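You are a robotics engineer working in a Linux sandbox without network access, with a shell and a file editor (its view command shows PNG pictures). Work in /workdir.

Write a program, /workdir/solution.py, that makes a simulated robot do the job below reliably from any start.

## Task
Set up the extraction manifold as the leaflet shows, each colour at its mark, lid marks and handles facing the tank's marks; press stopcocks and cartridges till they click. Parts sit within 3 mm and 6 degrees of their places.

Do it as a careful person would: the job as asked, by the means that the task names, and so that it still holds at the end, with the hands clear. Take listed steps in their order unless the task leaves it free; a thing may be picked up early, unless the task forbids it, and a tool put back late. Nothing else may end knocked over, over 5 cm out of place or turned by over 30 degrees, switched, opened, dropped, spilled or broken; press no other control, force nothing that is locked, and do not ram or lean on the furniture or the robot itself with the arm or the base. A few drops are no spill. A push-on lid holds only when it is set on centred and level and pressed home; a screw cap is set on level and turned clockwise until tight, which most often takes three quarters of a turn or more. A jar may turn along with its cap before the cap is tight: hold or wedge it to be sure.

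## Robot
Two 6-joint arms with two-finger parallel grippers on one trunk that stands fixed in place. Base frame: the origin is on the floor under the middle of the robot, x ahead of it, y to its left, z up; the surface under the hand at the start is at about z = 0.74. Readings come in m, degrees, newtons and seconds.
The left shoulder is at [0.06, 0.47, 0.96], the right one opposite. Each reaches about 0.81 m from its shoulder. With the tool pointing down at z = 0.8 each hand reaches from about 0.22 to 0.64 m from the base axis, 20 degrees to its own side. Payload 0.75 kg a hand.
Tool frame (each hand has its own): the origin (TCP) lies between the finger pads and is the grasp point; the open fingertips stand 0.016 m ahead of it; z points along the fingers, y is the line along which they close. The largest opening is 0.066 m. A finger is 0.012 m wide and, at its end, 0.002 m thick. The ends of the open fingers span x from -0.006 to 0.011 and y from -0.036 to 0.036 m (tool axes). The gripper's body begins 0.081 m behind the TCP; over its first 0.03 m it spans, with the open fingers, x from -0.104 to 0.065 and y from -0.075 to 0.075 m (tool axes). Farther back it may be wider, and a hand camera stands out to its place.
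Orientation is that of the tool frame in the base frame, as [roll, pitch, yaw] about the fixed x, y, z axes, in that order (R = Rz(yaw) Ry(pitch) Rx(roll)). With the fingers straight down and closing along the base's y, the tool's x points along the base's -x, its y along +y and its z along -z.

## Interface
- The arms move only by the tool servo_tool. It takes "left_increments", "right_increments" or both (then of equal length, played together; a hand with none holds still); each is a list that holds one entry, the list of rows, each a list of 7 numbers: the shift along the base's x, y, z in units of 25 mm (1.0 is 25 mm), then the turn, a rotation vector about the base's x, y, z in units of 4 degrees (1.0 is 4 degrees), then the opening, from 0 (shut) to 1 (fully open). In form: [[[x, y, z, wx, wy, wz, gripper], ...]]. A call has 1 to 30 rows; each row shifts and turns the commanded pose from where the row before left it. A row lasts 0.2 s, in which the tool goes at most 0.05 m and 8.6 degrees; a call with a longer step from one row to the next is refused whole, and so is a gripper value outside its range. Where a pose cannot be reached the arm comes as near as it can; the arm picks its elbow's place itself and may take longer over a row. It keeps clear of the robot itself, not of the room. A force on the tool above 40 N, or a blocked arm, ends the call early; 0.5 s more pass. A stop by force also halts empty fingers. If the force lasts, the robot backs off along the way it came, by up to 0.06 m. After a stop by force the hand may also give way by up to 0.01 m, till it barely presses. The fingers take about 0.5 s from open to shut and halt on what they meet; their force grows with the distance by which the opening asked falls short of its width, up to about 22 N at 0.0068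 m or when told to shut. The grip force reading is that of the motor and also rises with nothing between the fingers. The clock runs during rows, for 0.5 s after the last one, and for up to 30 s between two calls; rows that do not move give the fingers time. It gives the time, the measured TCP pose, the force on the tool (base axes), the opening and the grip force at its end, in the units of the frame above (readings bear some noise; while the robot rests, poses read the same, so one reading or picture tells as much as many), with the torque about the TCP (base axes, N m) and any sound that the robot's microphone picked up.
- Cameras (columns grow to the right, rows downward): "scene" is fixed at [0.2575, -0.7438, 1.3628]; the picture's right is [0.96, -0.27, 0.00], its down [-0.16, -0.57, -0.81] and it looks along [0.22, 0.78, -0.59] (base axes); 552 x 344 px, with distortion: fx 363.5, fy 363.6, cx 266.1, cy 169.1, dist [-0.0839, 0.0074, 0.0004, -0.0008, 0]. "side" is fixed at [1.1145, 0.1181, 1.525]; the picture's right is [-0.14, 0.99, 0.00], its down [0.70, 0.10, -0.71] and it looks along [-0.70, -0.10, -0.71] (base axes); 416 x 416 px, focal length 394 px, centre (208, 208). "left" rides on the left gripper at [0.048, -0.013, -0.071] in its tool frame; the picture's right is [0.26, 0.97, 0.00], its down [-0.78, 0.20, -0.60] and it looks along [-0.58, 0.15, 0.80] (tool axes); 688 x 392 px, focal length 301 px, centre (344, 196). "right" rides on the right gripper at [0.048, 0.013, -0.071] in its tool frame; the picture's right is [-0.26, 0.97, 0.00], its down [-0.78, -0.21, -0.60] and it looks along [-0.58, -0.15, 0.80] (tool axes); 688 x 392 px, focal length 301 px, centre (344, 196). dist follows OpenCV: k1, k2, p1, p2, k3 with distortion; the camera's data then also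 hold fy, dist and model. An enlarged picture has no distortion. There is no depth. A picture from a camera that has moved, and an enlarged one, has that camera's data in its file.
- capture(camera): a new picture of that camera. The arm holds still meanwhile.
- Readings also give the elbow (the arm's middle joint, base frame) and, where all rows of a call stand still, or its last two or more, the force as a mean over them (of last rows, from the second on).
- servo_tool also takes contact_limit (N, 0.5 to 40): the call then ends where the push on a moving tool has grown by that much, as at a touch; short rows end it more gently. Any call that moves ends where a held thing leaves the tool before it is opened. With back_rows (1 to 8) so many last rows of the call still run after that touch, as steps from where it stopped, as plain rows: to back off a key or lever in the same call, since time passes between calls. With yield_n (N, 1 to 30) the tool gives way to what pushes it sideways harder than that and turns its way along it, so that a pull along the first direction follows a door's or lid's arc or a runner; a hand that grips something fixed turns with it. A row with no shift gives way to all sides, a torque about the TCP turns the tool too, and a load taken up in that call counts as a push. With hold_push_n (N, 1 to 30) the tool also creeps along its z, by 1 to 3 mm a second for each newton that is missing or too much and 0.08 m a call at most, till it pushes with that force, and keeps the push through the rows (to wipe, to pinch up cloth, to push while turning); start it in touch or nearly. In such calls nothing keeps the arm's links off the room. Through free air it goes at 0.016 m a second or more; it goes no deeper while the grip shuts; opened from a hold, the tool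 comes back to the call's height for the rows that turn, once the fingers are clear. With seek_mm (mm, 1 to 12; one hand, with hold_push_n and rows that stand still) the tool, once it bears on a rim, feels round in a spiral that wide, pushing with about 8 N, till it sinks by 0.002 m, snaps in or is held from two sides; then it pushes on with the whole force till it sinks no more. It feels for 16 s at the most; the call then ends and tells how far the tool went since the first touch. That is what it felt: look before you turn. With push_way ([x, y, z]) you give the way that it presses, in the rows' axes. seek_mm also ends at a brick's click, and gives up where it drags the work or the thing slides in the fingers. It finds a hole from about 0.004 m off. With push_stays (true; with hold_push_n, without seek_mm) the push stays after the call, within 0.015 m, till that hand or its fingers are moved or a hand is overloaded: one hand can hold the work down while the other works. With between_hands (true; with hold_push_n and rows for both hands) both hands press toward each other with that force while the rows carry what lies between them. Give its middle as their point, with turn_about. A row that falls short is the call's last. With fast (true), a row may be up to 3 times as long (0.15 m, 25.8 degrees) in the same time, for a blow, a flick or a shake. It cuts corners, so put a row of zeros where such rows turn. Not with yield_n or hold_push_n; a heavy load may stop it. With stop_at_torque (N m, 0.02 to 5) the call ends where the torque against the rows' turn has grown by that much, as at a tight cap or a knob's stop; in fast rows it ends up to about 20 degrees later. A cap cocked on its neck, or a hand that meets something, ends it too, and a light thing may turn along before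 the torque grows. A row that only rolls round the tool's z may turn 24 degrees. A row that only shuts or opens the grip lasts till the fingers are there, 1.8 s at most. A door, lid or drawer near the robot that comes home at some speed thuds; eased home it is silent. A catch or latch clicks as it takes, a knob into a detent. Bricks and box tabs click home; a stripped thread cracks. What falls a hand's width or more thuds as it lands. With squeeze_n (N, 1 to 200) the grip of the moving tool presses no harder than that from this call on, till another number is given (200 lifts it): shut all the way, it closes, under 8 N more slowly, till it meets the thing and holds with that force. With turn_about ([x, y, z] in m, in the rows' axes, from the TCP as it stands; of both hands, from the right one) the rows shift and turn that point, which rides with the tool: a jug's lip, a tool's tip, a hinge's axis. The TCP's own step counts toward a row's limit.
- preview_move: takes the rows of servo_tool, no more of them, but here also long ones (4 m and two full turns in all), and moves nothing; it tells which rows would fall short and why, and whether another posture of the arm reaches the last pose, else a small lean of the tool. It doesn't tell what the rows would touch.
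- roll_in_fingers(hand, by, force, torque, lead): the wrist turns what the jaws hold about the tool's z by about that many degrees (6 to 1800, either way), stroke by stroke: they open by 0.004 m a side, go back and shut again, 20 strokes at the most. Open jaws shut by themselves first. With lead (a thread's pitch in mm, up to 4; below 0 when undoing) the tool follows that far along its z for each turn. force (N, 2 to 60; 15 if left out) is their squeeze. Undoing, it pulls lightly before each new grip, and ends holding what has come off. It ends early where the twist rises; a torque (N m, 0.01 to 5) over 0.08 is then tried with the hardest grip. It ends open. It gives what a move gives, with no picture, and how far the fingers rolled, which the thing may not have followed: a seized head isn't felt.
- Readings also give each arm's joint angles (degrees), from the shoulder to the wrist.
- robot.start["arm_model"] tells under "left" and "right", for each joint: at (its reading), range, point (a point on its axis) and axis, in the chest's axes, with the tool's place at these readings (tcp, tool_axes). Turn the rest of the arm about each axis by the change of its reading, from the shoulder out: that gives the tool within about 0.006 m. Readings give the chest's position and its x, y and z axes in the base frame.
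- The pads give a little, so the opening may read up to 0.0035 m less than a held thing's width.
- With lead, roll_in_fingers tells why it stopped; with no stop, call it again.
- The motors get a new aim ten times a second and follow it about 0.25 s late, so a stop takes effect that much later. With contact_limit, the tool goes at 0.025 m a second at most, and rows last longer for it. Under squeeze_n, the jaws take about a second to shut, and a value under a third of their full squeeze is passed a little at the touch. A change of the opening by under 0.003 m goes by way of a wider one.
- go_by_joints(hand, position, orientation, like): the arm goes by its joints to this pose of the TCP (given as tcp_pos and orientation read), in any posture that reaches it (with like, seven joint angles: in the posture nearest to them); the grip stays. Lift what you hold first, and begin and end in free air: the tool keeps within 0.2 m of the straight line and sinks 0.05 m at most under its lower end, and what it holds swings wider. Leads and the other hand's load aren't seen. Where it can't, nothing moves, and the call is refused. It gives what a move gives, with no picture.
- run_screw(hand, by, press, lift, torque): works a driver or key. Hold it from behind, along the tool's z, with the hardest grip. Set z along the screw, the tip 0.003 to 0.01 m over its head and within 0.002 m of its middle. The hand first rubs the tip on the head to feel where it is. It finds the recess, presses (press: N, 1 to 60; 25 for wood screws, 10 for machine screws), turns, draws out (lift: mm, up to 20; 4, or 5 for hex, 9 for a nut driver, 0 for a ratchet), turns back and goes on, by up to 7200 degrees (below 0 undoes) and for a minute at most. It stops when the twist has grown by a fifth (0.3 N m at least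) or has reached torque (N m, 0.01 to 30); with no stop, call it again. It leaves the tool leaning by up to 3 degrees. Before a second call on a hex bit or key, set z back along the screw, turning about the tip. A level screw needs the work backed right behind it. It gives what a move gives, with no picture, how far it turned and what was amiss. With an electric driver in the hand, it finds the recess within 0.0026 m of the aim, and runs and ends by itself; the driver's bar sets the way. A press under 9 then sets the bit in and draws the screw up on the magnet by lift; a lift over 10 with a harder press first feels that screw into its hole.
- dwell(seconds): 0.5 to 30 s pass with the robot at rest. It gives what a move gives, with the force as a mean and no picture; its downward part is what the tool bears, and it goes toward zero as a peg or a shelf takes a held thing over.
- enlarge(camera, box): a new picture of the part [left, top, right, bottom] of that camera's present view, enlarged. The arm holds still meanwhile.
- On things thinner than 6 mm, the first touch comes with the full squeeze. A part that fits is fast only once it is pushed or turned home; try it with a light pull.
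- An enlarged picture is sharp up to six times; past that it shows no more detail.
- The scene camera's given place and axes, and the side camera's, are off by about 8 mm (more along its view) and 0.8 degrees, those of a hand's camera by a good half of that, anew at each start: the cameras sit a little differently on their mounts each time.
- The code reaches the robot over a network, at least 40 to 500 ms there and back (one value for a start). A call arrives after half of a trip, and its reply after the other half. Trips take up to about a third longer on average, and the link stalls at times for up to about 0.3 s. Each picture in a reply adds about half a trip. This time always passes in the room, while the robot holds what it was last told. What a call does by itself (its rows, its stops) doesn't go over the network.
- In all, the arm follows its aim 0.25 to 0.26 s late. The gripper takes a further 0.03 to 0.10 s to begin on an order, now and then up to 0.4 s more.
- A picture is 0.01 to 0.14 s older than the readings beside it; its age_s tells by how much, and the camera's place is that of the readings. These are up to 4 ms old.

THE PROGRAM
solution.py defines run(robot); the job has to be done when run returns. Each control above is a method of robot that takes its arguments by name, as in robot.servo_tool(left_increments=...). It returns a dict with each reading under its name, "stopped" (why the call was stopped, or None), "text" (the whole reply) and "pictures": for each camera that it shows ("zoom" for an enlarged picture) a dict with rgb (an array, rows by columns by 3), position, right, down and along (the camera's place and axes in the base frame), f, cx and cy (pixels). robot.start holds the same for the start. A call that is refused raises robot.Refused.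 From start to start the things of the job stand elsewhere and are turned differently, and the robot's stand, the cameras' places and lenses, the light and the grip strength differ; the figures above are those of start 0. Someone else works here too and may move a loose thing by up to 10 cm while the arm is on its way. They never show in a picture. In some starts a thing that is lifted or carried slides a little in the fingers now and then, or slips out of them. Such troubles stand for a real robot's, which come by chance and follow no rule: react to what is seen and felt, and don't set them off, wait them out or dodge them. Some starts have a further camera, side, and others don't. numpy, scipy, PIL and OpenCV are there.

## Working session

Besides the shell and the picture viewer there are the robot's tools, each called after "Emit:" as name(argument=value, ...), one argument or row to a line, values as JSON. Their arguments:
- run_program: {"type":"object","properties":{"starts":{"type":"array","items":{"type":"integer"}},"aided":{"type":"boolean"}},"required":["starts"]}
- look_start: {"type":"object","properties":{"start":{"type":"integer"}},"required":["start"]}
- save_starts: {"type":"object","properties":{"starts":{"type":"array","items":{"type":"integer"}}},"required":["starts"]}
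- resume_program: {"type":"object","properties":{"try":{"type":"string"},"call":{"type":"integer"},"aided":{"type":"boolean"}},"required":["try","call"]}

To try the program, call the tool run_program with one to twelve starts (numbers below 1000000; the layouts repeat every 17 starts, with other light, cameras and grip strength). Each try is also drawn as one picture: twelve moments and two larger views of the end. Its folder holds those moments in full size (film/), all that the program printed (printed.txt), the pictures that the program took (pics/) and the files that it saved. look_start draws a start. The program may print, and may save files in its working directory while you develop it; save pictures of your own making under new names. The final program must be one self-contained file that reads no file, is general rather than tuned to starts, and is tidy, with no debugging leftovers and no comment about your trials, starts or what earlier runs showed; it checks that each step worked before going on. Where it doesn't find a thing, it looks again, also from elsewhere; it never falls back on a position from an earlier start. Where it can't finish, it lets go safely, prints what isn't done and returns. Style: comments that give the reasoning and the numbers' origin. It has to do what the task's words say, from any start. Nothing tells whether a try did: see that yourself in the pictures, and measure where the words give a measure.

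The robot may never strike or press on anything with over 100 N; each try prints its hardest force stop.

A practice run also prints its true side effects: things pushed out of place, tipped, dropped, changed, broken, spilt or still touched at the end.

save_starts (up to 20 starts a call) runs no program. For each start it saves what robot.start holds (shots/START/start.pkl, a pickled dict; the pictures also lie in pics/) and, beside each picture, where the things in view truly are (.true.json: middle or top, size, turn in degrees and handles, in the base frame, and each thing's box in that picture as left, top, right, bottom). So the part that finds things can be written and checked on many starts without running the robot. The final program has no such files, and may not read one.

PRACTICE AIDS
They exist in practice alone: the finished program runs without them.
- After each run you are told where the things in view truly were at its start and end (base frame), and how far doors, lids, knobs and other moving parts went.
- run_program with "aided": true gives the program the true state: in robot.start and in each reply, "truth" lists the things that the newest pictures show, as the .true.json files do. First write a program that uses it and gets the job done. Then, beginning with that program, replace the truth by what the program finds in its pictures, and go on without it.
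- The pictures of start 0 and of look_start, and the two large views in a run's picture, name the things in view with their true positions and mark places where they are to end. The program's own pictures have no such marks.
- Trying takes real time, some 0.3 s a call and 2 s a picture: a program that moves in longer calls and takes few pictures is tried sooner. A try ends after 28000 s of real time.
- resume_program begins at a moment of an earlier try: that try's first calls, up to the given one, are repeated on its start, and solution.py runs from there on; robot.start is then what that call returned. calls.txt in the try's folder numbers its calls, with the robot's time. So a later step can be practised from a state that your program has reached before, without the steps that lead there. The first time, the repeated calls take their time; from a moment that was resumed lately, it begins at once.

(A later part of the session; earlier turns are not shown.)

```bash
cd /workdir; cat src/i_plan.py
```

```text
# ------------------------------------------------------------------------------------------
# Choosing grasps. A part must be taken as it lies and set down upright, far from the shoulders,
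# so one grasp seldom serves for both. Then it goes from hand to hand, once or twice.
# ------------------------------------------------------------------------------------------

APPROACH = 45 * MM  # the straight last stretch toward a grasp
EASY_ROOM = 5 * MM  # about twice what the hand misses its aim by
HANDOVER_COST, STOPOVER_COST, HOPELESS = 1.5, 2.5, 50
SPARE_BENCH = np.array([[0.25, -0.55], [0.70, 0.55]])  # well off the bench's edge and the boxes at its far side
AROUND = 24         # grasps round an axis, 15 degrees apart


def strain(value, easy, impossible):
    """A cost: none while the value is easy, up to 1 at the impossible, and infinite beyond."""
    share = np.nan_to_num((easy - value) / (easy - impossible), nan=2)
    return np.where(share > 1, np.inf, np.maximum(share, 0) ** 2)


def reach(arm, hands):
    """Cost of passing through a few hand poses, given along the stack's last axis."""
    q = np.nan_to_num(arm.linkage.posture(hands), nan=np.pi)
    margin = np.minimum(q - JOINT_RANGE[0], JOINT_RANGE[1] - q).min(-1)
    # A nearly straight elbow or wrist needs large joint moves for small corrections.
    cost = (strain(margin / DEG, 19, 4) + strain(q[..., 2] / DEG, 50, 26)
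            + 0.08 * (q[..., 3] ** 2 + 0.5 * q[..., 5] ** 2))
    return cost.max(-1) + strain(np.ptp(q, axis=-2).max(-1) / DEG, 30, 70)


class Grasps:
    """Hand poses in a part's frame, each with the width gripped and a cost."""

    def __init__(self, poses, widths, costs):
        self.poses = poses.reshape(-1, 4, 4)
        self.widths, self.costs = [np.broadcast_to(v, poses.shape[:-2]).ravel() for v in (widths, costs)]

    @staticmethod
    def joined(sets):
        return Grasps(*map(np.concatenate, zip(*[(grasps.poses, grasps.widths, grasps.costs) for grasps in sets])))

    def __getitem__(self, index):
        return Grasps(self.poses[index], self.widths[index], self.costs[index])

    def plus(self, costs):
        return Grasps(self.poses, self.widths, self.costs + costs)

    def cheapest(self, count):
        order = np.argsort(self.costs, kind="stable")[:count]
        return self[order[np.isfinite(self.costs[order])]]


def round_grasps(x, height, width, leans, cost=0.0, deep=4, around=np.arange(AROUND) * 360 / AROUND):
    """Grasps across an upright cylinder (mm). Lean 0 comes from above, 90 from the side; the hand's
    camera may be on either side, and the fingertips reach deep beyond the axis."""
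    lean, flip, side = np.meshgrid(leans, [0, 180], around, indexing="ij")
    poses = (shift(x * MM, 0, height * MM) @ turn(2, side * DEG) @ turn(1, (180 - lean) * DEG)
             @ turn(2, flip * DEG) @ shift(z=deep * MM))
    return Grasps(poses, width * MM, cost)


class Relay:
    """The ways to pass a part from grasps of one arm to grasps of the other. costs begins as a
    hopeful guess from reach alone; check() works one pair out in full."""
    TURNS = Rotation.random(500, random_state=0).as_matrix()

    def __init__(self, cell, part, giver, given, taken):
        self.cell, self.part, self.arms, self.sets = cell, part, (giver, cell.other(giver)), (given, taken)
        self.sites = shift(np.resize([0.36, 0.44], len(self.TURNS)), 0, 1.0 + part.shape.radius / 2)
        self.sites[:, :3, :3] = self.TURNS
        self.sites = self.sites @ shift(*-part.shape.middle)
        self.reaches = [reach(arm, (self.sites @ grasps.poses[:, None])[:, :, None]).astype(np.float32)
                        for arm, grasps in zip(self.arms, self.sets)]
        facing = angle_between(given.poses[:, None, :3, 2], taken.poses[:, :3, 2]) / DEG
        along = np.abs(given.poses[:, None, :3, 3] - taken.poses[:, :3, 3]).max(-1)
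        self.fixed = given.costs[:, None] + taken.costs + strain(facing, 110, 55) + strain(along, 12 * MM, 6 * MM)
        self.costs = self.fixed + [(row + self.reaches[1]).min(1) for row in self.reaches[0]]
        self.checked = {}

    def check(self, i, j):
        pair = self.sets[0][i], self.sets[1][j]
        between = inverse(pair[0].poses[0]) @ pair[1].poses[0]
        spare, backs = 2 * self.part.spare, shift(z=np.array([0, -0.2, -0.5]) * APPROACH)
        room = ROOMY
        for holder, mover, pose in ((pair[0], pair[1], between), (pair[1], pair[0], inverse(between))):
            still = [(Hand.at(holder.widths[0]).body, np.eye(4))]
            for gap, poses in ((mover.widths[0], pose[None]), (mover.widths[0] + spare, pose @ backs)):
                hand = Hand.at(gap)
                if room > 0:
                    room = min(room, self.cell.room(carry(poses, hand.points), hand.radii, still, bench=False).min())
        cost, site = self.fixed[i, j] + 2 * strain(room, EASY_ROOM, 1 * MM), None
        if np.isfinite(cost):
            sites = self.sites[np.argsort(self.reaches[0][i] + self.reaches[1][j])[:6]]
            extra = np.zeros(len(sites))
            for arm, grasp in zip(self.arms, pair):
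                hands, hand = (sites @ grasp.poses[0])[:, None] @ shift(z=[-APPROACH, 0]), Hand.at(WIDE_OPEN / 2)
                room = self.cell.room(carry(hands, hand.points[::5]), hand.radii[::5], self.cell.obstacles([self.part]))
                extra += reach(arm, hands) + strain(room.min(1), ROOMY, ROOMY / 2)
            cost, site = cost + extra.min(), sites[extra.argmin()]
        self.costs[i, j], self.checked[i, j] = cost, site


class Plan:
    """How a part gets to its seat: the first grasp and, unless that will do, the site to which the
    part is taken, for the other hand's grasp or else to be laid down there."""

    def __init__(self, cost=np.inf, arm=None, grasp=None, next_grasp=None, site=None):
        self.cost, self.arm, self.grasp, self.next_grasp, self.site = cost, arm, grasp, next_grasp, site

    def __lt__(self, other):
        return self.cost < other.cost


class Planner:
    def __init__(self, cell):
        self.cell = cell
        self.finishes = {}

    def crowding(self, part, hands, widths, costs, graze=0.0):
        """The costs with what it adds that the opened hand comes near other things at these poses.
        The fingertips may come nearer by graze."""
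        obstacles, room = self.cell.obstacles([part]), np.where(np.isfinite(costs), ROOMY, 0)
        for width in np.unique(widths):
            hand = Hand.at(part.opening(width))
            radii = hand.radii - np.interp(hand.points[:, 2], [-20 * MM, -5 * MM], [0, graze])
            # A thin sample of the hand's points comes first, as it rules out most poses.
            for k, stride in [(0, 15), (0, 1)] + [(k, 3) for k in range(1, hands.shape[1])]:
                left = np.flatnonzero((widths == width) & (room > 0))
                for some in np.array_split(left, len(left) // (60 * stride) + 1) if len(left) else ():
                    points = carry(hands[some, k], hand.points[::stride])
                    room[some] = np.minimum(room[some], Cell.room(points, radii[::stride], obstacles, most=EASY_ROOM))
        return costs + 2 * strain(room, EASY_ROOM, 0.5 * MM)

    def picking(self, arm, part, grasps, pose):
        """Cost of taking the part with each grasp from this pose, or of laying it there."""
        at = pose @ grasps.poses
        way = at[:, None] @ shift(z=np.array([0, -0.4, -1]) * APPROACH)
        costs = reach(arm, np.concatenate([way, (shift(z=part.lift) @ at)[:, None]], 1))
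        costs[np.isinf(grasps.costs)] = np.inf
        return self.crowding(part, way, grasps.widths, costs, 2.5 * MM)  # the soft arm touches the bench gently

    def placing(self, arm, part, at, widths):
        """Cost of seating the part with the hand ending at each of these poses in the frame of its base."""
        way = part.base.pose @ shift(z=np.array([0, 0.15, 0.4, 1]) * part.hover) @ at[:, None]
        return self.crowding(part, way[:, :3], np.broadcast_to(widths, len(at)), reach(arm, way))

    def finishing(self, arm, part):
        """Cost of seating the part with each of its grasps, in the best of its seats."""
        base, costs = self.finishes.get((arm, part), (None, None))
        if base is None or np.abs(base - part.base.pose).max() > 0.012:
            grasps = part.grasps
            costs, seating = np.full(len(grasps.costs), np.inf), part.seating(grasps.poses)
            stride = AROUND if part.round else 1
            for seat, penalty in zip(part.seats[::stride], part.seat_costs[::stride]):
                tried = np.flatnonzero(np.isfinite(seating + grasps.costs) & (costs > penalty))
                if len(tried):
                    found = self.placing(arm, part, seat @ grasps.poses[tried], grasps.widths[tried])
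                    costs[tried] = np.minimum(costs[tried], found + penalty)
                if part.round:
                    costs = np.repeat(costs.reshape(-1, AROUND).min(1), AROUND)
            self.finishes[arm, part] = base, costs = part.base.pose, costs + seating
        return costs

    def seat_for(self, arm, part):
        """The best seat for the part as the arm holds it, and its cost."""
        grasp = inverse(arm.in_hand)
        if part.plugged:
            return part.seat @ turn(2, part.round * heading((inverse(part.base.pose) @ part.pose)[:3, 0])), 0.0
        costs = self.placing(arm, part, part.seats @ grasp, arm.gap) + part.seat_costs + part.seating(grasp)
        return part.seats[costs.argmin()], costs.min()

    def relayed(self, part, arm, sets):
        """The best plan through these sets of grasps, held by the arm and the other one in turn."""
        if not all(len(grasps.costs) for grasps in sets):
            return Plan()
        relays = [Relay(self.cell, part, giver, given, taken)
                  for giver, given, taken in zip((arm, self.cell.other(arm)), sets, sets[1:])]
        best = Plan()
        for count in range(2500):
            totals = relays[0].costs.min(0) + (relays[1].costs.min(1) if len(relays) > 1 else 0)
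            j = totals.argmin()
            if totals[j] + HANDOVER_COST * len(relays) >= best.cost or (count > 300 and best.arm):
                break
            pairs = [(relays[0].costs[:, j].argmin(), j)] + [(j, relay.costs[j].argmin()) for relay in relays[1:]]
            for relay, pair in zip(relays, pairs):
                if pair not in relay.checked:
                    relay.check(*pair)
            cost = sum(relay.costs[pair] for relay, pair in zip(relays, pairs)) + HANDOVER_COST * len(relays)
            if cost < best.cost:
                best = Plan(cost - 1e-6, arm, sets[0][pairs[0][0]], sets[1][j], relays[0].checked[pairs[0]])
        return best

    def carrying(self, part):
        """The best plan in which the part is not laid down on the way."""
        cell, grasps, holder = self.cell, part.grasps, self.cell.holder(part)
        ends = {arm: grasps.plus(self.finishing(arm, part)) for arm in cell.arms}
        starts = self.holds(part)
        if holder:  # a little keener on the grasp in hand than on a fresh one, so that it isn't passed to and fro
            plans = [Plan(self.seat_for(holder, part)[1] - 1, holder, starts[holder])]
        else:
            direct = {arm: end.plus(self.picking(arm, part, end, part.pose)).cheapest(1) for arm, end in ends.items()}
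            plans = [Plan()] + [Plan(best.costs[0], arm, best) for arm, best in direct.items() if len(best.costs)]
        for handovers, (arm, start) in itertools.product((1, 2), starts.items()):
            last = ends[cell.other(arm) if handovers == 1 else arm].cheapest(250)
            least = np.min(start.costs, initial=np.inf) + np.min(last.costs, initial=np.inf) + HANDOVER_COST * handovers
            if part.light and not part.plugged and least + 0.7 * handovers < min(plans).cost:
                plans.append(self.relayed(part, arm, [start] + [self.middles(part)] * (handovers - 1) + [last]))
        return min(plans)

    def plan(self, part):
        plan = self.carrying(part)
        least = min(self.finishing(arm, part).min() for arm in self.cell.arms) + 2 * HANDOVER_COST * part.light
        if plan.cost > least + STOPOVER_COST and not part.plugged:
            plan = min(plan, self.stopover(part))
        return plan

    def middles(self, part):
        return part.grasps.plus(self.cell.random.uniform(0, 0.5, len(part.grasps.costs))).cheapest(150)

    def holds(self, part):
        """For each arm, the best ways to hold the part as it is now, whatever is to follow."""
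        holder, holds = self.cell.holder(part), {}
        if holder:
            return {holder: Grasps(inverse(holder.in_hand), holder.gap, 0.0)}
        for arm in self.cell.arms:
            holds[arm] = part.grasps.plus(self.picking(arm, part, part.grasps, part.pose))
            if part.round:  # all grasps round its axis lead on alike, so only the best of each ring counts
                rings = holds[arm].costs.reshape(-1, AROUND)
                holds[arm] = holds[arm].plus(np.where(rings > rings.min(1, keepdims=True), np.inf, 0).ravel())
        if part.light and min(grasps.costs.min() for grasps in holds.values()) > 1.2:
            for arm in holds:
                far = part.far_grasps.plus(self.picking(arm, part, part.far_grasps, part.pose))
                holds[arm] = Grasps.joined([holds[arm], part.by_pads(far.cheapest(600))])
        return {arm: grasps.cheapest(120) for arm, grasps in holds.items() if np.isfinite(grasps.costs).any()}

    def free_places(self, part):
        """Poses of the part just over the bench or a board, clear of all else."""
        cell, holder, obstacles = self.cell, self.cell.holder(part), self.cell.obstacles([part])
        # It is laid as it would lie by itself, or else hung straight down from the fingers and left to topple.
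        attitudes = [rest for rest in part.rests if abs(rest[2, 2]) < 0.9] or part.rests
        for k in range(20000):
            hung = holder and part.light and k > 600 and k % 2
            pose = turn(1, np.pi) @ holder.in_hand if hung else cell.random.choice(attitudes)
            pose = turn(2, cell.random.uniform(0, 2 * np.pi)) @ pose
            pose[:2, 3] = cell.random.uniform(*SPARE_BENCH)
            pose[2, 3] += BENCH + 1.5 * MM - carry(pose, part.shape.corners)[:, 2].min()
            skin = carry(pose, part.shape.skin[::3])
            if any((np.abs(carry(inverse(board.pose), skin)) < board.shape.half)[:, :2].all()
                   for board in cell.boards if not board.lost):
                pose[2, 3] += BOARD_TOP * MM
                skin[:, 2] = np.maximum(skin[:, 2], BENCH + 13 * MM) + BOARD_TOP * MM
            if (skin[:, :2].clip(*SPARE_BENCH) == skin[:, :2]).all() and cell.room(skin, 0, obstacles, False) > 12 * MM:
                yield pose

    def layings(self, part):
        """Plans that lay the part down somewhere else."""
        holds = {arm: grasps for arm, grasps in self.holds(part).items() if len(grasps.costs)}
        for site in itertools.islice(self.free_places(part), 500 * bool(holds)):
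            options = [(arm, grasps.plus(self.picking(arm, part, grasps, site))) for arm, grasps in holds.items()]
            plan = min(Plan(grasps.costs.min() + STOPOVER_COST, arm, grasps.cheapest(1), site=site) for arm, grasps in options)
            if plan < Plan():
                yield plan

    def stopover(self, part):
        """The best plan to lay the part down, with what it costs to go on from there."""
        onward = {arm: part.grasps.plus(0 if part.light else self.finishing(arm, part)) for arm in self.cell.arms}
        choices = []
        for plan in self.layings(part):
            hope = min(grasps.plus(self.picking(arm, part, grasps, plan.site)).costs.min() for arm, grasps in onward.items())
            choices.append((plan.cost + min(hope, HOPELESS), plan))
            if sum(cost < HOPELESS for cost, _ in choices) == 20:
                break
        plans = [plan for _, plan in sorted(choices)[:4]]
        for plan in plans:
            with self.cell.supposing(part, plan.site):
                plan.cost += min(self.carrying(part).cost, HOPELESS)
        return min(plans, default=Plan())

    def making_way(self, part):
        """The best plan to slide the tank away from a part that it hems in, by well under 5 cm and 30 degrees."""
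        cell, tank, plans = self.cell, self.cell.tank, [Plan()]
        others, holds = cell.obstacles(cell.manifold()), self.holds(tank)
        for way, spin in itertools.product(turn(2, np.arange(0, 360, 30) * DEG), (0, -9, 9, -18, 18)):
            site = shift(*34 * MM * way[:3, 0]) @ tank.pose @ turn(2, spin * DEG)
            if cell.room(carry(site, tank.shape.skin), 0, others, bench=False) > 5 * MM:
                with cell.supposing(tank, site):
                    cost = min((grasps.costs[0] for grasps in self.holds(part).values()), default=np.inf)
                    for arm, grasps in holds.items():
                        grasps = grasps.plus(self.picking(arm, tank, grasps, site) + cost + abs(spin) / 100)
                        plans.append(Plan(grasps.costs.min(), arm, grasps.cheapest(1), site=site))
        return min(plans)

    def vantages(self, arm, part, count=3000):
        """Joint angles, each with a cost, from which the arm's camera looks at the part crosswise to the other one."""
        cell, other = self.cell, self.cell.other(arm)
        target = part.pose[:3, 3]
        around, roll = cell.random.uniform(0, 2 * np.pi, (2, count))
        slant, far = cell.random.uniform(25, 75, count) * DEG, cell.random.uniform(0.17, 0.3, count) + part.shape.radius
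        # The target is put 18 degrees up in the picture, above the fingers.
        cameras = (shift(*target) @ turn(2, around) @ turn(1, np.pi - slant) @ turn(2, roll) @ shift(z=-far)
                   @ turn(0, -18 * DEG))
        hands = cameras @ inverse(arm.linkage.lens)
        joints = arm.linkage.posture(hands)
        parallel = unit(target - cameras[:, :3, 3]) @ unit(target - other.linkage.camera(other.joints)[:3, 3])
        costs = reach(arm, hands[:, None]) + parallel ** 2 + 0.3 * np.nan_to_num(np.abs(joints - arm.joints)).max(1)
        for k in np.argsort(costs)[:min(500, np.isfinite(costs).sum())]:
            if cell.room_along(arm, joints[k][None])[0] > 0.9 * ROOMY:
                yield joints[k], costs[k]
```

```bash
cd /workdir; cat src/k_steps.py src/l_fit.py src/m_job.py
```

```text
# ------------------------------------------------------------------------------------------
# Taking, passing on and letting go.
# ------------------------------------------------------------------------------------------

EMPTY = 4 * MM  # shut fingers that read less than this hold none of the parts


def held_prior(arm):
    """How well a held part's pose is known: the pads centre it, but it may slide and swing between them."""
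    frame = np.kron(np.eye(2), arm.hand[:3, :3])
    return frame @ np.diag(np.r_[np.array([3, 1, 3]) * MM, np.array([4, 10, 4]) * DEG] ** -2.0) @ frame.T


class Handler:
    def __init__(self, cell, finder):
        self.cell, self.finder = cell, finder

    def sight(self, arm, part):
        """A close look at the part; tells whether it was about as thought."""
        before = part.pose @ shift(*part.shape.middle)
        if not (self.sight_held if self.cell.holder(part) else self.sight_lying)(arm, part):
            raise Trouble(f"the {part.name} is not where it was thought to be")
        distance, angle = apart(before, part.pose @ shift(*part.shape.middle))
        return distance < 9 * MM and angle < 10 * DEG

    def sight_lying(self, arm, part):
        cell = self.cell
        view = cell.view(arm, part.corners, 15 * MM)
        fit = cell.fit(view, part, 15 * MM)
        if part.light and fit.merit < 0.72:
            other = self.finder.try_rests(view, part, view.project(carry(part.pose, part.tint))[0], part.corners[:, 2].min())
            fit = other if other.merit > max(SPOTTED, fit.merit + 0.08) else fit
        if fit.sound:
            cell.place(part, fit.pose)
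        else:
            cell.lose(part)
        return fit.sound

    def sight_held(self, arm, part):
        """See, with either arm's camera, how the part sits in the fingers: it may have swung between the pads."""
        cell, holder = self.cell, self.cell.holder(part)
        if holder.gap < EMPTY:
            raise Trouble(f"the {part.name} has slipped out")
        view, held = cell.view(arm, part.corners, 15 * MM), holder.in_hand
        reach, prior = (8 * MM, held_prior(arm)) if arm is holder else (15 * MM, belief(6, 6, 6, 6))
        fit = cell.fit(view, part, reach, prior)
        for swing in (15, -15, 30, -30, 50, -50) if fit.support < 0.7 else ():
            cell.place(part, holder.hand @ turn(1, swing * DEG) @ held)
            other = cell.fit(view, part, reach, prior)
            fit = other if other.merit > FOUND and other.evidence > fit.evidence + 3 else fit
        cell.place(part, fit.pose if fit.sound else holder.hand @ held)
        return fit.sound

    def close_on(self, arm, part, grasp):
        """Grip the part; does not, and says so, if a close look shows that the grasp needs planning anew."""
        pose, width = grasp.poses[0], grasp.widths[0]
        arm.opening = part.opening(width)
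        self.cell.go(arm, arm.joints_for(part.pose @ pose @ shift(z=-APPROACH)))
        covered = self.cell.lid.seated and part in self.cell.manifold()
        if not self.sight(arm, self.cell.lid if covered else part):
            return False
        target = part.pose @ pose
        arm.settle(target @ shift(z=-18 * MM), 1.5 * MM, loose=target[:3, 2])
        arm.glide(target, 8 * MM)
        self.take_hold(arm, part, target, width)
        return True

    @staticmethod
    def take_hold(arm, part, target, width):
        arm.settle(target, 1.2 * MM, tries=3)
        arm.grip(0)
        if arm.gap < max(EMPTY, width / 2):
            part.plugged = False
            raise Trouble(f"the fingers missed the {part.name}")
        off_centre = (inverse(arm.hand) @ target)[1, 3]
        arm.load, arm.in_hand = part, shift(y=-off_centre) @ inverse(arm.hand) @ part.pose

    def pick(self, arm, part, grasp):
        other = self.cell.other(arm)
        self.cell.park(other)
        self.finder.scan(other)
        if part.lost or not self.close_on(arm, part, grasp):
            return False
        if part.lift and not part.plugged:
            arm.glide(shift(z=part.lift) @ arm.hand)
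        return True

    def hand_over(self, part, plan):
        cell, giver, taker = self.cell, plan.arm, self.cell.other(plan.arm)
        offer = giver.joints_for(plan.site @ plan.grasp.poses[0])
        if cell.room_along(giver, offer[None])[0] < 0.9 * ROOMY:
            cell.park(taker)
        cell.go(giver, offer)
        if not self.close_on(taker, part, plan.next_grasp):
            return False
        self.let_go(giver)
        self.withdraw(giver)
        cell.park(giver)
        return True

    def lay_down(self, arm, site):
        part, hand = arm.load, site @ inverse(arm.in_hand)
        self.cell.park(self.cell.other(arm))
        self.cell.go(arm, arm.joints_for(shift(z=part.lift) @ hand))
        arm.settle(shift(z=12 * MM) @ hand, 2 * MM)
        arm.glide(hand, 6 * MM, free=False)
        self.let_go(arm)
        self.withdraw(arm)
        self.sight(arm, part)

    def slide_tank(self, plan):
        """Drag the tank to the plan's site. The soft arm trails, so it is aimed beyond by what is still missing."""
        arm, tank = plan.arm, self.cell.tank
        if not self.pick(arm, tank, plan.grasp):
            return False
        arm.load, goal, beyond = None, plan.site @ inverse(arm.in_hand), np.zeros(6)
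        for _ in range(3):
            arm.glide(nudged(goal, beyond), 6 * MM, free=False)
            beyond += 0.7 * step_between(arm.hand, goal) * [1, 1, 0, 0, 0, 0.5]
        arm.glide(arm.hand, free=False)
        arm.grip(WIDE_OPEN)
        self.cell.place(tank, arm.hand @ arm.in_hand)
        self.cell.place(tank, tank.resting()[0])
        self.withdraw(arm)
        self.cell.park(arm)
        self.cell.lose(tank)
        return True

    @staticmethod
    def let_go(arm):
        part, arm.load = arm.load, None
        arm.grip(part.opening(arm.gap + 1 * MM))

    def withdraw(self, arm):
        """Back out by the roomiest of the straight ways between backward and upward."""
        ways = []
        for share, length in itertools.product(np.linspace(0, 1, 5), (APPROACH, APPROACH / 2)):
            way = unit(share * UP - (1 - share) * arm.hand[:3, 2] + 1e-3)
            with contextlib.suppress(Trouble):
                path = arm.straight_path(shift(*way * length) @ arm.hand, 9 * MM)
                room = self.cell.room_along(arm, path)
                ways.append((3 * room.min() + room.mean() + 0.1 * length, path))
        if ways:
            arm.follow(max(ways, key=lambda way: way[0])[1])

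    def get_clear(self):
        """After trouble: note what has been lost from the fingers, and back both hands into the open."""
        cell = self.cell
        for arm in sorted(cell.arms, key=lambda arm: bool(arm.load)):
            arm.grip(0 if arm.load else min(arm.gap + 10 * MM * (arm.opening == 0), WIDE_OPEN))
            if arm.load and arm.load.plugged:
                self.let_go(arm)
            if arm.load and arm.gap < EMPTY:
                cell.lose(arm.load)
                arm.load.pose, arm.load = None, None
                arm.grip(10 * MM)
            for _ in range(3):
                if cell.room_along(arm, arm.joints[None])[0] < ROOMY / 2:
                    self.withdraw(arm)


# ------------------------------------------------------------------------------------------
# Measuring with both hands' cameras where a part is from its seat. Each picture shows the part
# and what it goes into, so the errors of the arms' readings drop out.
# ------------------------------------------------------------------------------------------

class Gauge:
    def __init__(self, cell, arm, part, seat):
        self.cell, self.arm, self.watcher, self.part, self.seat = cell, arm, cell.other(arm), part, seat
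        self.guides = [part.base] + [part.stopcock] * (part.stopcock not in (None, part))

    def at(self, height):
        return self.part.base.pose @ shift(z=height) @ self.seat

    def offsets(self):
        """How far each point of the part's foot is from its place when seated."""
        return carry(self.part.pose, self.part.foot) - carry(self.at(0), self.part.foot)

    def height(self):
        return self.offsets()[:, 2].max()

    def spin(self):
        return step_between(self.at(0), self.part.pose)[5]

    def priors(self):
        """Unknown are the steps, about the part's foot, of the part, of the manifold and of the watcher's camera."""
        return [held_prior(self.arm) if self.arm.load is self.part else belief(4, 6, 4, 8),
                belief(10, 2, 0.3, 3), belief(4, 2, 0.3, 0.6)]

    def pooled(self, fits):
        """The normal equations for the unknown steps from fits, each given with its view and thing."""
        information, pull = block_diag(*self.priors()), np.zeros(18)
        for view, thing, fit in fits:
            shares = [thing is self.part, thing is not self.part, -(view.arm is self.watcher)]
            rates = np.kron(shares, step_rates(self.part.pose[:3, 3], fit.pose[:3, 3]))
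            step, trust = fit.verdict(0.15 * MM)
            information += rates.T @ trust @ rates
            pull += rates.T @ trust @ (step_between(thing.pose, fit.pose) + step)
        return information, pull

    def measure(self, reach=6 * MM):
        """Look, and correct the poses of the part and the manifold; tells whether the part was seen."""
        cell, part, priors = self.cell, self.part, self.priors()
        zone = np.r_[part.corners, carry(part.base.pose, part.surroundings)]
        views = [cell.view(looker, zone, reach + 6 * MM) for looker in (self.arm, self.watcher)]
        unknown, thought = (part, cell.tank, views[1]), (part.pose, cell.tank.resting()[0], views[1].pose)
        for slack, loose in ((reach, belief(6, 4, 4, 8)), (2 * MM, belief(2, 2, 2, 4)), (0, belief(0.5, 0.5, 1, 2))):
            fits = []
            for view, thing in itertools.product(views, [part] + self.guides):
                watched = view.arm is self.watcher
                prior = loose + (belief(99, 99, 0.6, 3) if thing is not part else priors[0] * (not watched))
                fit = cell.fit(view, thing, slack * (1 + 0.5 * watched), prior)
                fits += [(view, thing, fit)] * bool(fit.sound)
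            information, pull = self.pooled(fits)
            foot = shift(*part.pose[:3, 3])
            pull += np.concatenate([prior @ step_between(foot, first @ inverse(now.pose) @ foot)
                                    for prior, first, now in zip(priors, thought, unknown)])
            poses = [nudged(foot, step) @ inverse(foot) @ now.pose
                     for step, now in zip(np.linalg.solve(information, pull).reshape(3, 6), unknown)]
            cell.place(cell.tank, poses[1])
            cell.place(part, poses[0], alone=True)
            views[1].pose = poses[2]
        seen = [thing for _, thing, _ in fits]
        if not any(guide in seen for guide in self.guides):
            cell.lose(part.base)
            raise Trouble(f"the {part.base.name} is not where it was")
        return part in seen

    def foreseen(self, arm):
        """The fits that a picture from where the arm stands should give."""
        view, fits = self.cell.view_of(arm, arm.wide), []
        for thing in [self.part] + self.guides:
            outline = Outline(self.cell.screen(view, thing), thing.shape, thing.pose)
            rates = 4 * outline.rates(thing.pose[:3, 3])  # enlarged, edges are good to a quarter of a pixel
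            fits.append((view, thing, Fit(thing.pose, outline, 1.0, rates.T @ rates)))
        return fits

    def ranked(self, vantages):
        """The watcher's joint angles, best first: little error to expect, and many plain edges about the seat."""
        own, part, choices = self.foreseen(self.arm), self.part, []
        foot = part.pose[:3, 3]
        across = np.vstack([np.kron([1, -1, 0], step_rates(foot, point)[:2]) for point in carry(part.pose, part.foot)])
        for joints, cost in vantages:
            with self.watcher.supposing(joints):
                fits = self.foreseen(self.watcher)
            information, _ = self.pooled([entry for entry in own + fits if entry[2].count > 20])
            cost += 3 * np.log(np.trace(across @ np.linalg.solve(information, across.T)))
            for outline in (fit.outline for _, _, fit in fits):
                near = np.linalg.norm(outline.points - foot, axis=1) < part.shape.half[0] + 35 * MM
                cost -= 2 * np.log(3 + np.sum(near * np.where(outline.either_way, 0.4, 1)))
            choices.append((cost, joints))
        return [joints for _, joints in sorted(choices, key=lambda choice: choice[0])]


# ------------------------------------------------------------------------------------------
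# Setting a part into its seat. The holes leave about a millimetre, and the arm lands no better
# than that. A part that lands on a rim is lifted and set down again: rubbing it in would drag
# the tank along.
# ------------------------------------------------------------------------------------------

# Where to aim, in the base's frame, after each miss: a measurement may be a millimetre or two off.
NUDGES = 1.4 * MM * np.array([(0, 0), (0, 1), (0, -1), (0, 0), (1, 0), (-1, 0),
                              (0, 0), (1, 1), (-1, -1), (0, 0), (-1, 1), (1, -1)])


class Fitter(Gauge):
    def __init__(self, handler, planner, arm):
        seat = planner.seat_for(arm, arm.load)[0]
        self.handler, self.planner, self.drop = handler, planner, seat[2, 3] - arm.load.seat[2, 3]
        super().__init__(handler.cell, arm, arm.load, shift(z=-self.drop) @ seat)

    def hand_at(self, height):
        return self.at(height) @ inverse(self.arm.in_hand)

    def approach(self):
        """The watcher makes sure of the base; then the part is brought over it."""
        cell, arm, part = self.cell, self.arm, self.part
        self.watcher.opening = WIDE_OPEN
        cell.park(self.watcher)
        self.handler.finder.scan(self.watcher)
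        if part.base.lost:
            raise Trouble("the tank is not where it was")
        cell.go(arm, arm.joints_for(self.hand_at(part.hover)))
        self.post_watcher()
        if arm.gap < EMPTY or not self.measure(15 * MM):
            raise Trouble(f"the {part.name} has slipped in the fingers")

    def post_watcher(self):
        cell, arm, part = self.cell, self.arm, self.part
        hands = np.array([self.hand_at(height) for height in (part.catches[0] + 3 * MM, part.hover, self.drop)])
        self.watcher.opening = WIDE_OPEN
        with arm.supposing(arm.joints_for(hands[0])):
            vantages = self.ranked(itertools.islice(self.planner.vantages(self.watcher, part), 120))
        for joints in vantages[:20]:
            with self.watcher.supposing(joints):
                room = cell.room(carry(hands, Hand.at(arm.gap).points), 7 * MM, cell.obstacles(cell.known(), self.watcher))
            with contextlib.suppress(Trouble):
                if room.min() > ROOMY / 2:
                    return cell.go(self.watcher, joints)

    def poise(self, height, tolerance, aside=(0, 0)):
        points = carry(self.arm.in_hand, np.r_[self.part.foot, 40 * MM * np.eye(3)])
        self.arm.settle(shift(*aside) @ self.hand_at(height), tolerance, points, UP, tries=6)

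    def enter(self, catch, first):
        """Bring the part's edge past the rim that it meets at this height."""
        arm, part = self.arm, self.part
        depth, downhill = max(catch - 7 * MM, self.drop - 1 * MM), np.zeros(2)
        for peck, nudge in enumerate(NUDGES):
            aside = downhill + part.base.pose[:2, :2] @ nudge
            if peck or first:
                if not nudge.any():
                    self.poise(catch + 4 * MM, 1.5 * MM)
                    self.measure()
                self.poise(catch + 3 * MM, 0.9 * MM, aside)
            arm.glide(shift(*aside) @ self.hand_at(depth), 5 * MM, free=False)
            if not part.light:
                # A long part swings in the fingers, so the hand does not feel it catch; its caught end stays high.
                self.measure()
                downhill = np.clip(downhill + part.pose[:2, 2] * 0.4 * MM / DEG, -3 * MM, 3 * MM)
            if self.height() < (catch + depth) / 2 or arm.gap < EMPTY:
                return
        raise Trouble(f"the {part.name} does not go in")

    def insert(self):
        """Put the part in and let go; tells whether it was felt to go in."""
        self.approach()
        for catch in self.part.catches[self.part.catches > self.drop + 3 * MM]:
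            self.enter(catch, catch == self.part.catches[0])
        self.arm.glide(self.hand_at(self.drop - 1 * MM), 5 * MM, free=False)
        felt = self.arm.gap > EMPTY
        self.handler.let_go(self.arm)
        return felt and self.part.light

    def fit_in(self):
        part = self.part
        felt = self.insert()
        self.cell.place(part, self.at(0) @ turn(2, self.spin()), alone=True)
        self.handler.withdraw(self.arm)
        if not self.measure(8 * MM) and not felt:
            self.cell.lose(part)
            raise Trouble(f"the {part.name} is not in its place")
        # Once past its rims, a part has less play than the 3 mm allowed.
        if self.height() > min(0.6 * part.catches.min(), 8 * MM) or np.abs(self.offsets()[:, :2]).max() > 8 * MM:
            part.plugged = False
            raise Trouble(f"the {part.name} does not sit right")
        # The rack's holes are counted from the tank's first mark, whichever way round it went in.
        play = np.zeros(2) if part.light else np.clip(self.offsets().mean(0)[:2], -2 * MM, 2 * MM)
        part.pose, part.seated = shift(*play) @ part.base.pose @ part.seat @ turn(2, self.spin()), True


class Plugger(Fitter):
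    """For stopcocks and cartridges. A pull or side push of 1.5 N undoes a stopcock's click, and then it may turn."""

    def press(self):
        """Press harder and harder till it clicks: a stopcock does at about 3 N, a cartridge at 9 N."""
        touching, tip = self.arm.joints, self.part.pose[:3, 3]
        for force in (2, 4, 7, 11, 16):
            self.arm.bear_down(force, tip, touching)
            if self.cell.missing_clicks < 0:
                break
        if force > 2:  # the hand would spring down as it opens
            self.arm.bear_down(2.5, tip, touching)

    def line_up(self, nudge):
        part, height = self.part, self.part.catches[0] + 3 * MM
        self.poise(height + 2 * MM, 2 * MM)
        self.measure()
        self.poise(height, 1.6 * MM)
        for _ in range(3):
            aside = np.r_[part.base.pose[:2, :2] @ nudge, 0]
            self.arm.ease_onto(self.arm.in_hand[:3, 3], self.at(height)[:3, 3] + aside)
            if self.arm.gap < EMPTY or not self.measure(4 * MM):
                raise Trouble(f"the {part.name} has slipped in the fingers")
            if np.linalg.norm((self.offsets().mean(0) - aside)[:2]) < 0.9 * MM:
                break

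    def sight_stopcock(self):
        """How far the stopcock's handle is turned from the marks."""
        stopcock = self.part.stopcock
        gauge = Gauge(self.cell, self.arm, stopcock, stopcock.seat)
        seen = gauge.measure()
        if stopcock.seated and self.cell.missing_clicks > 0 and not (seen and gauge.height() < 4 * MM):
            stopcock.plugged, stopcock.seated, stopcock.lost = False, False, not seen
            raise Trouble(f"the {stopcock.name} has come out")
        if stopcock.seated:
            stopcock.pose = gauge.at(0) @ turn(2, gauge.spin())
        return gauge.spin()

    def plug(self, missing):
        for nudge in NUDGES[:7]:
            self.line_up(nudge)
            if self.cell.missing_clicks > 0 and self.part.stopcock.seated:
                self.sight_stopcock()
            self.arm.lower(self.height() + 1 * MM)
            self.press()
            if self.cell.missing_clicks <= missing or (self.measure() and self.height() < 2.5 * MM):
                self.part.plugged = True
                return
            self.guides = self.guides[:1]  # the stopcock might come up with the cartridge
        raise Trouble(f"the {self.part.name} does not go in")

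    def insert(self):
        cell, arm, part = self.cell, self.arm, self.part
        missing = cell.missing_clicks  # clicks that other parts lack are not this one's concern
        if part.plugged:
            self.post_watcher()
            self.press()
        else:
            missing -= 1
            self.approach()
            self.plug(missing)
        # Of the 6 degrees allowed, some are kept for the error of the measurement and for what the cartridge does.
        limit = (2.5 if part is part.stopcock else 4) * DEG
        for corrections in range(6):
            grasp, width = inverse(part.base.pose) @ self.hand_at(0), arm.gap
            self.handler.let_go(arm)
            cell.place(part, self.at(0), alone=True)
            askew = self.sight_stopcock()
            if cell.missing_clicks <= missing and abs(askew) < limit + 0.2 * DEG * corrections or corrections == 5:
                return True
            self.handler.take_hold(arm, part, part.base.pose @ grasp, width)
            arm.glide(self.at(-1 * MM) @ turn(2, -askew) @ inverse(self.at(0)) @ arm.hand, free=False)
            self.press()


# ------------------------------------------------------------------------------------------
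# The job.
# ------------------------------------------------------------------------------------------

class Job:
    def __init__(self, robot):
        self.cell = cell = Cell(robot)
        self.finder, self.planner = Finder(cell), Planner(cell)
        self.handler = Handler(cell, self.finder)
        self.steps = [[cell.rack], cell.tubes, [cell.lid], cell.stopcocks, cell.cartridges]  # as on the leaflet
        self.tank_slid = False

    def advance(self, part):
        """Take the part one move nearer to its seat."""
        cell, handler = self.cell, self.handler
        plan = self.planner.plan(part)
        if not plan < Plan():
            self.make_way(part)
        elif plan.arm.load is not part:
            handler.pick(plan.arm, part, plan.grasp)
        elif plan.next_grasp:
            handler.hand_over(part, plan)
        elif plan.site is not None:
            handler.lay_down(plan.arm, plan.site)
        else:
            (Plugger if part.stopcock else Fitter)(handler, self.planner, plan.arm).fit_in()
        if cell.holder(part) and not part.plugged:
            handler.sight_held(cell.holder(part), part)

    def make_way(self, part):
        """The tank is slid once at most, so that it stays near where it stood."""
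        plan = Plan() if self.tank_slid or self.cell.holder(part) else self.planner.making_way(part)
        if not plan < Plan():
            raise Trouble(f"there is no way to take the {part.name} to its place")
        self.tank_slid = self.handler.slide_tank(plan)

    def put_aside(self, part):
        plan = self.planner.stopover(part)
        if not plan < Plan():
            raise Trouble(f"there is no room to lay the {part.name} down")
        self.handler.lay_down(plan.arm, plan.site)

    def install(self, part):
        troubles = 0
        for _ in range(16):
            try:
                self.finder.search([part, part.base])
                if part.lost or part.base.lost or part not in self.due():
                    break
                self.advance(part)
            except Trouble as trouble:
                print(f"{part.name}: {trouble}")
                troubles += 1
                self.recover(part, give_up=troubles % 3 == 0)
            if part.seated or troubles == 6:
                break
        if not part.seated:
            self.recover(part, give_up=True)

    def recover(self, part, give_up):
        for _ in range(3):
            with contextlib.suppress(Trouble):
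                self.handler.get_clear()
                holder = self.cell.holder(part)
                if holder:
                    seen = any(self.handler.sight_held(arm, part) for arm in (holder, self.cell.other(holder)))
                    if give_up or not seen:
                        self.put_aside(part)
                return

    def due(self):
        """The parts still missing from the first step that is not done."""
        return next(filter(None, ([part for part in step if not part.seated] for step in self.steps)), [])

    def assemble(self):
        cell, tries = self.cell, collections.Counter()
        self.finder.survey()
        while self.due() or cell.missing_clicks > 0:
            # A pop does not tell where it came from: then the cartridges are pressed again, one after the other.
            part = min(self.due() or cell.cartridges[::-1], key=tries.__getitem__)
            if tries[part] == 3:
                return
            tries[part] += 1
            part.seated = False
            self.install(part)

    def stand_back(self):
        for arm in self.cell.arms * 2:
            with contextlib.suppress(Trouble):
                if arm.load:
                    self.recover(arm.load, give_up=True)
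                self.cell.park(arm)


def run(robot):
    job = Job(robot)
    try:
        job.assemble()
    except (Trouble, robot.Refused) as trouble:
        print(f"Stopped: {trouble}")
    job.stand_back()
    undone = [f"the {part.name} is not in its place" for step in job.steps for part in step if not part.seated]
    undone += ["a stopcock or cartridge has not clicked"] * (job.cell.missing_clicks > 0)
    undone += [f"the {part.name}'s handle is askew" for part in job.cell.stopcocks
               if part.seated and apart(part.pose, part.base.pose)[1] > 6 * DEG]
    print("Not done: " + "; ".join(undone) if undone else "The manifold is set up.")
```

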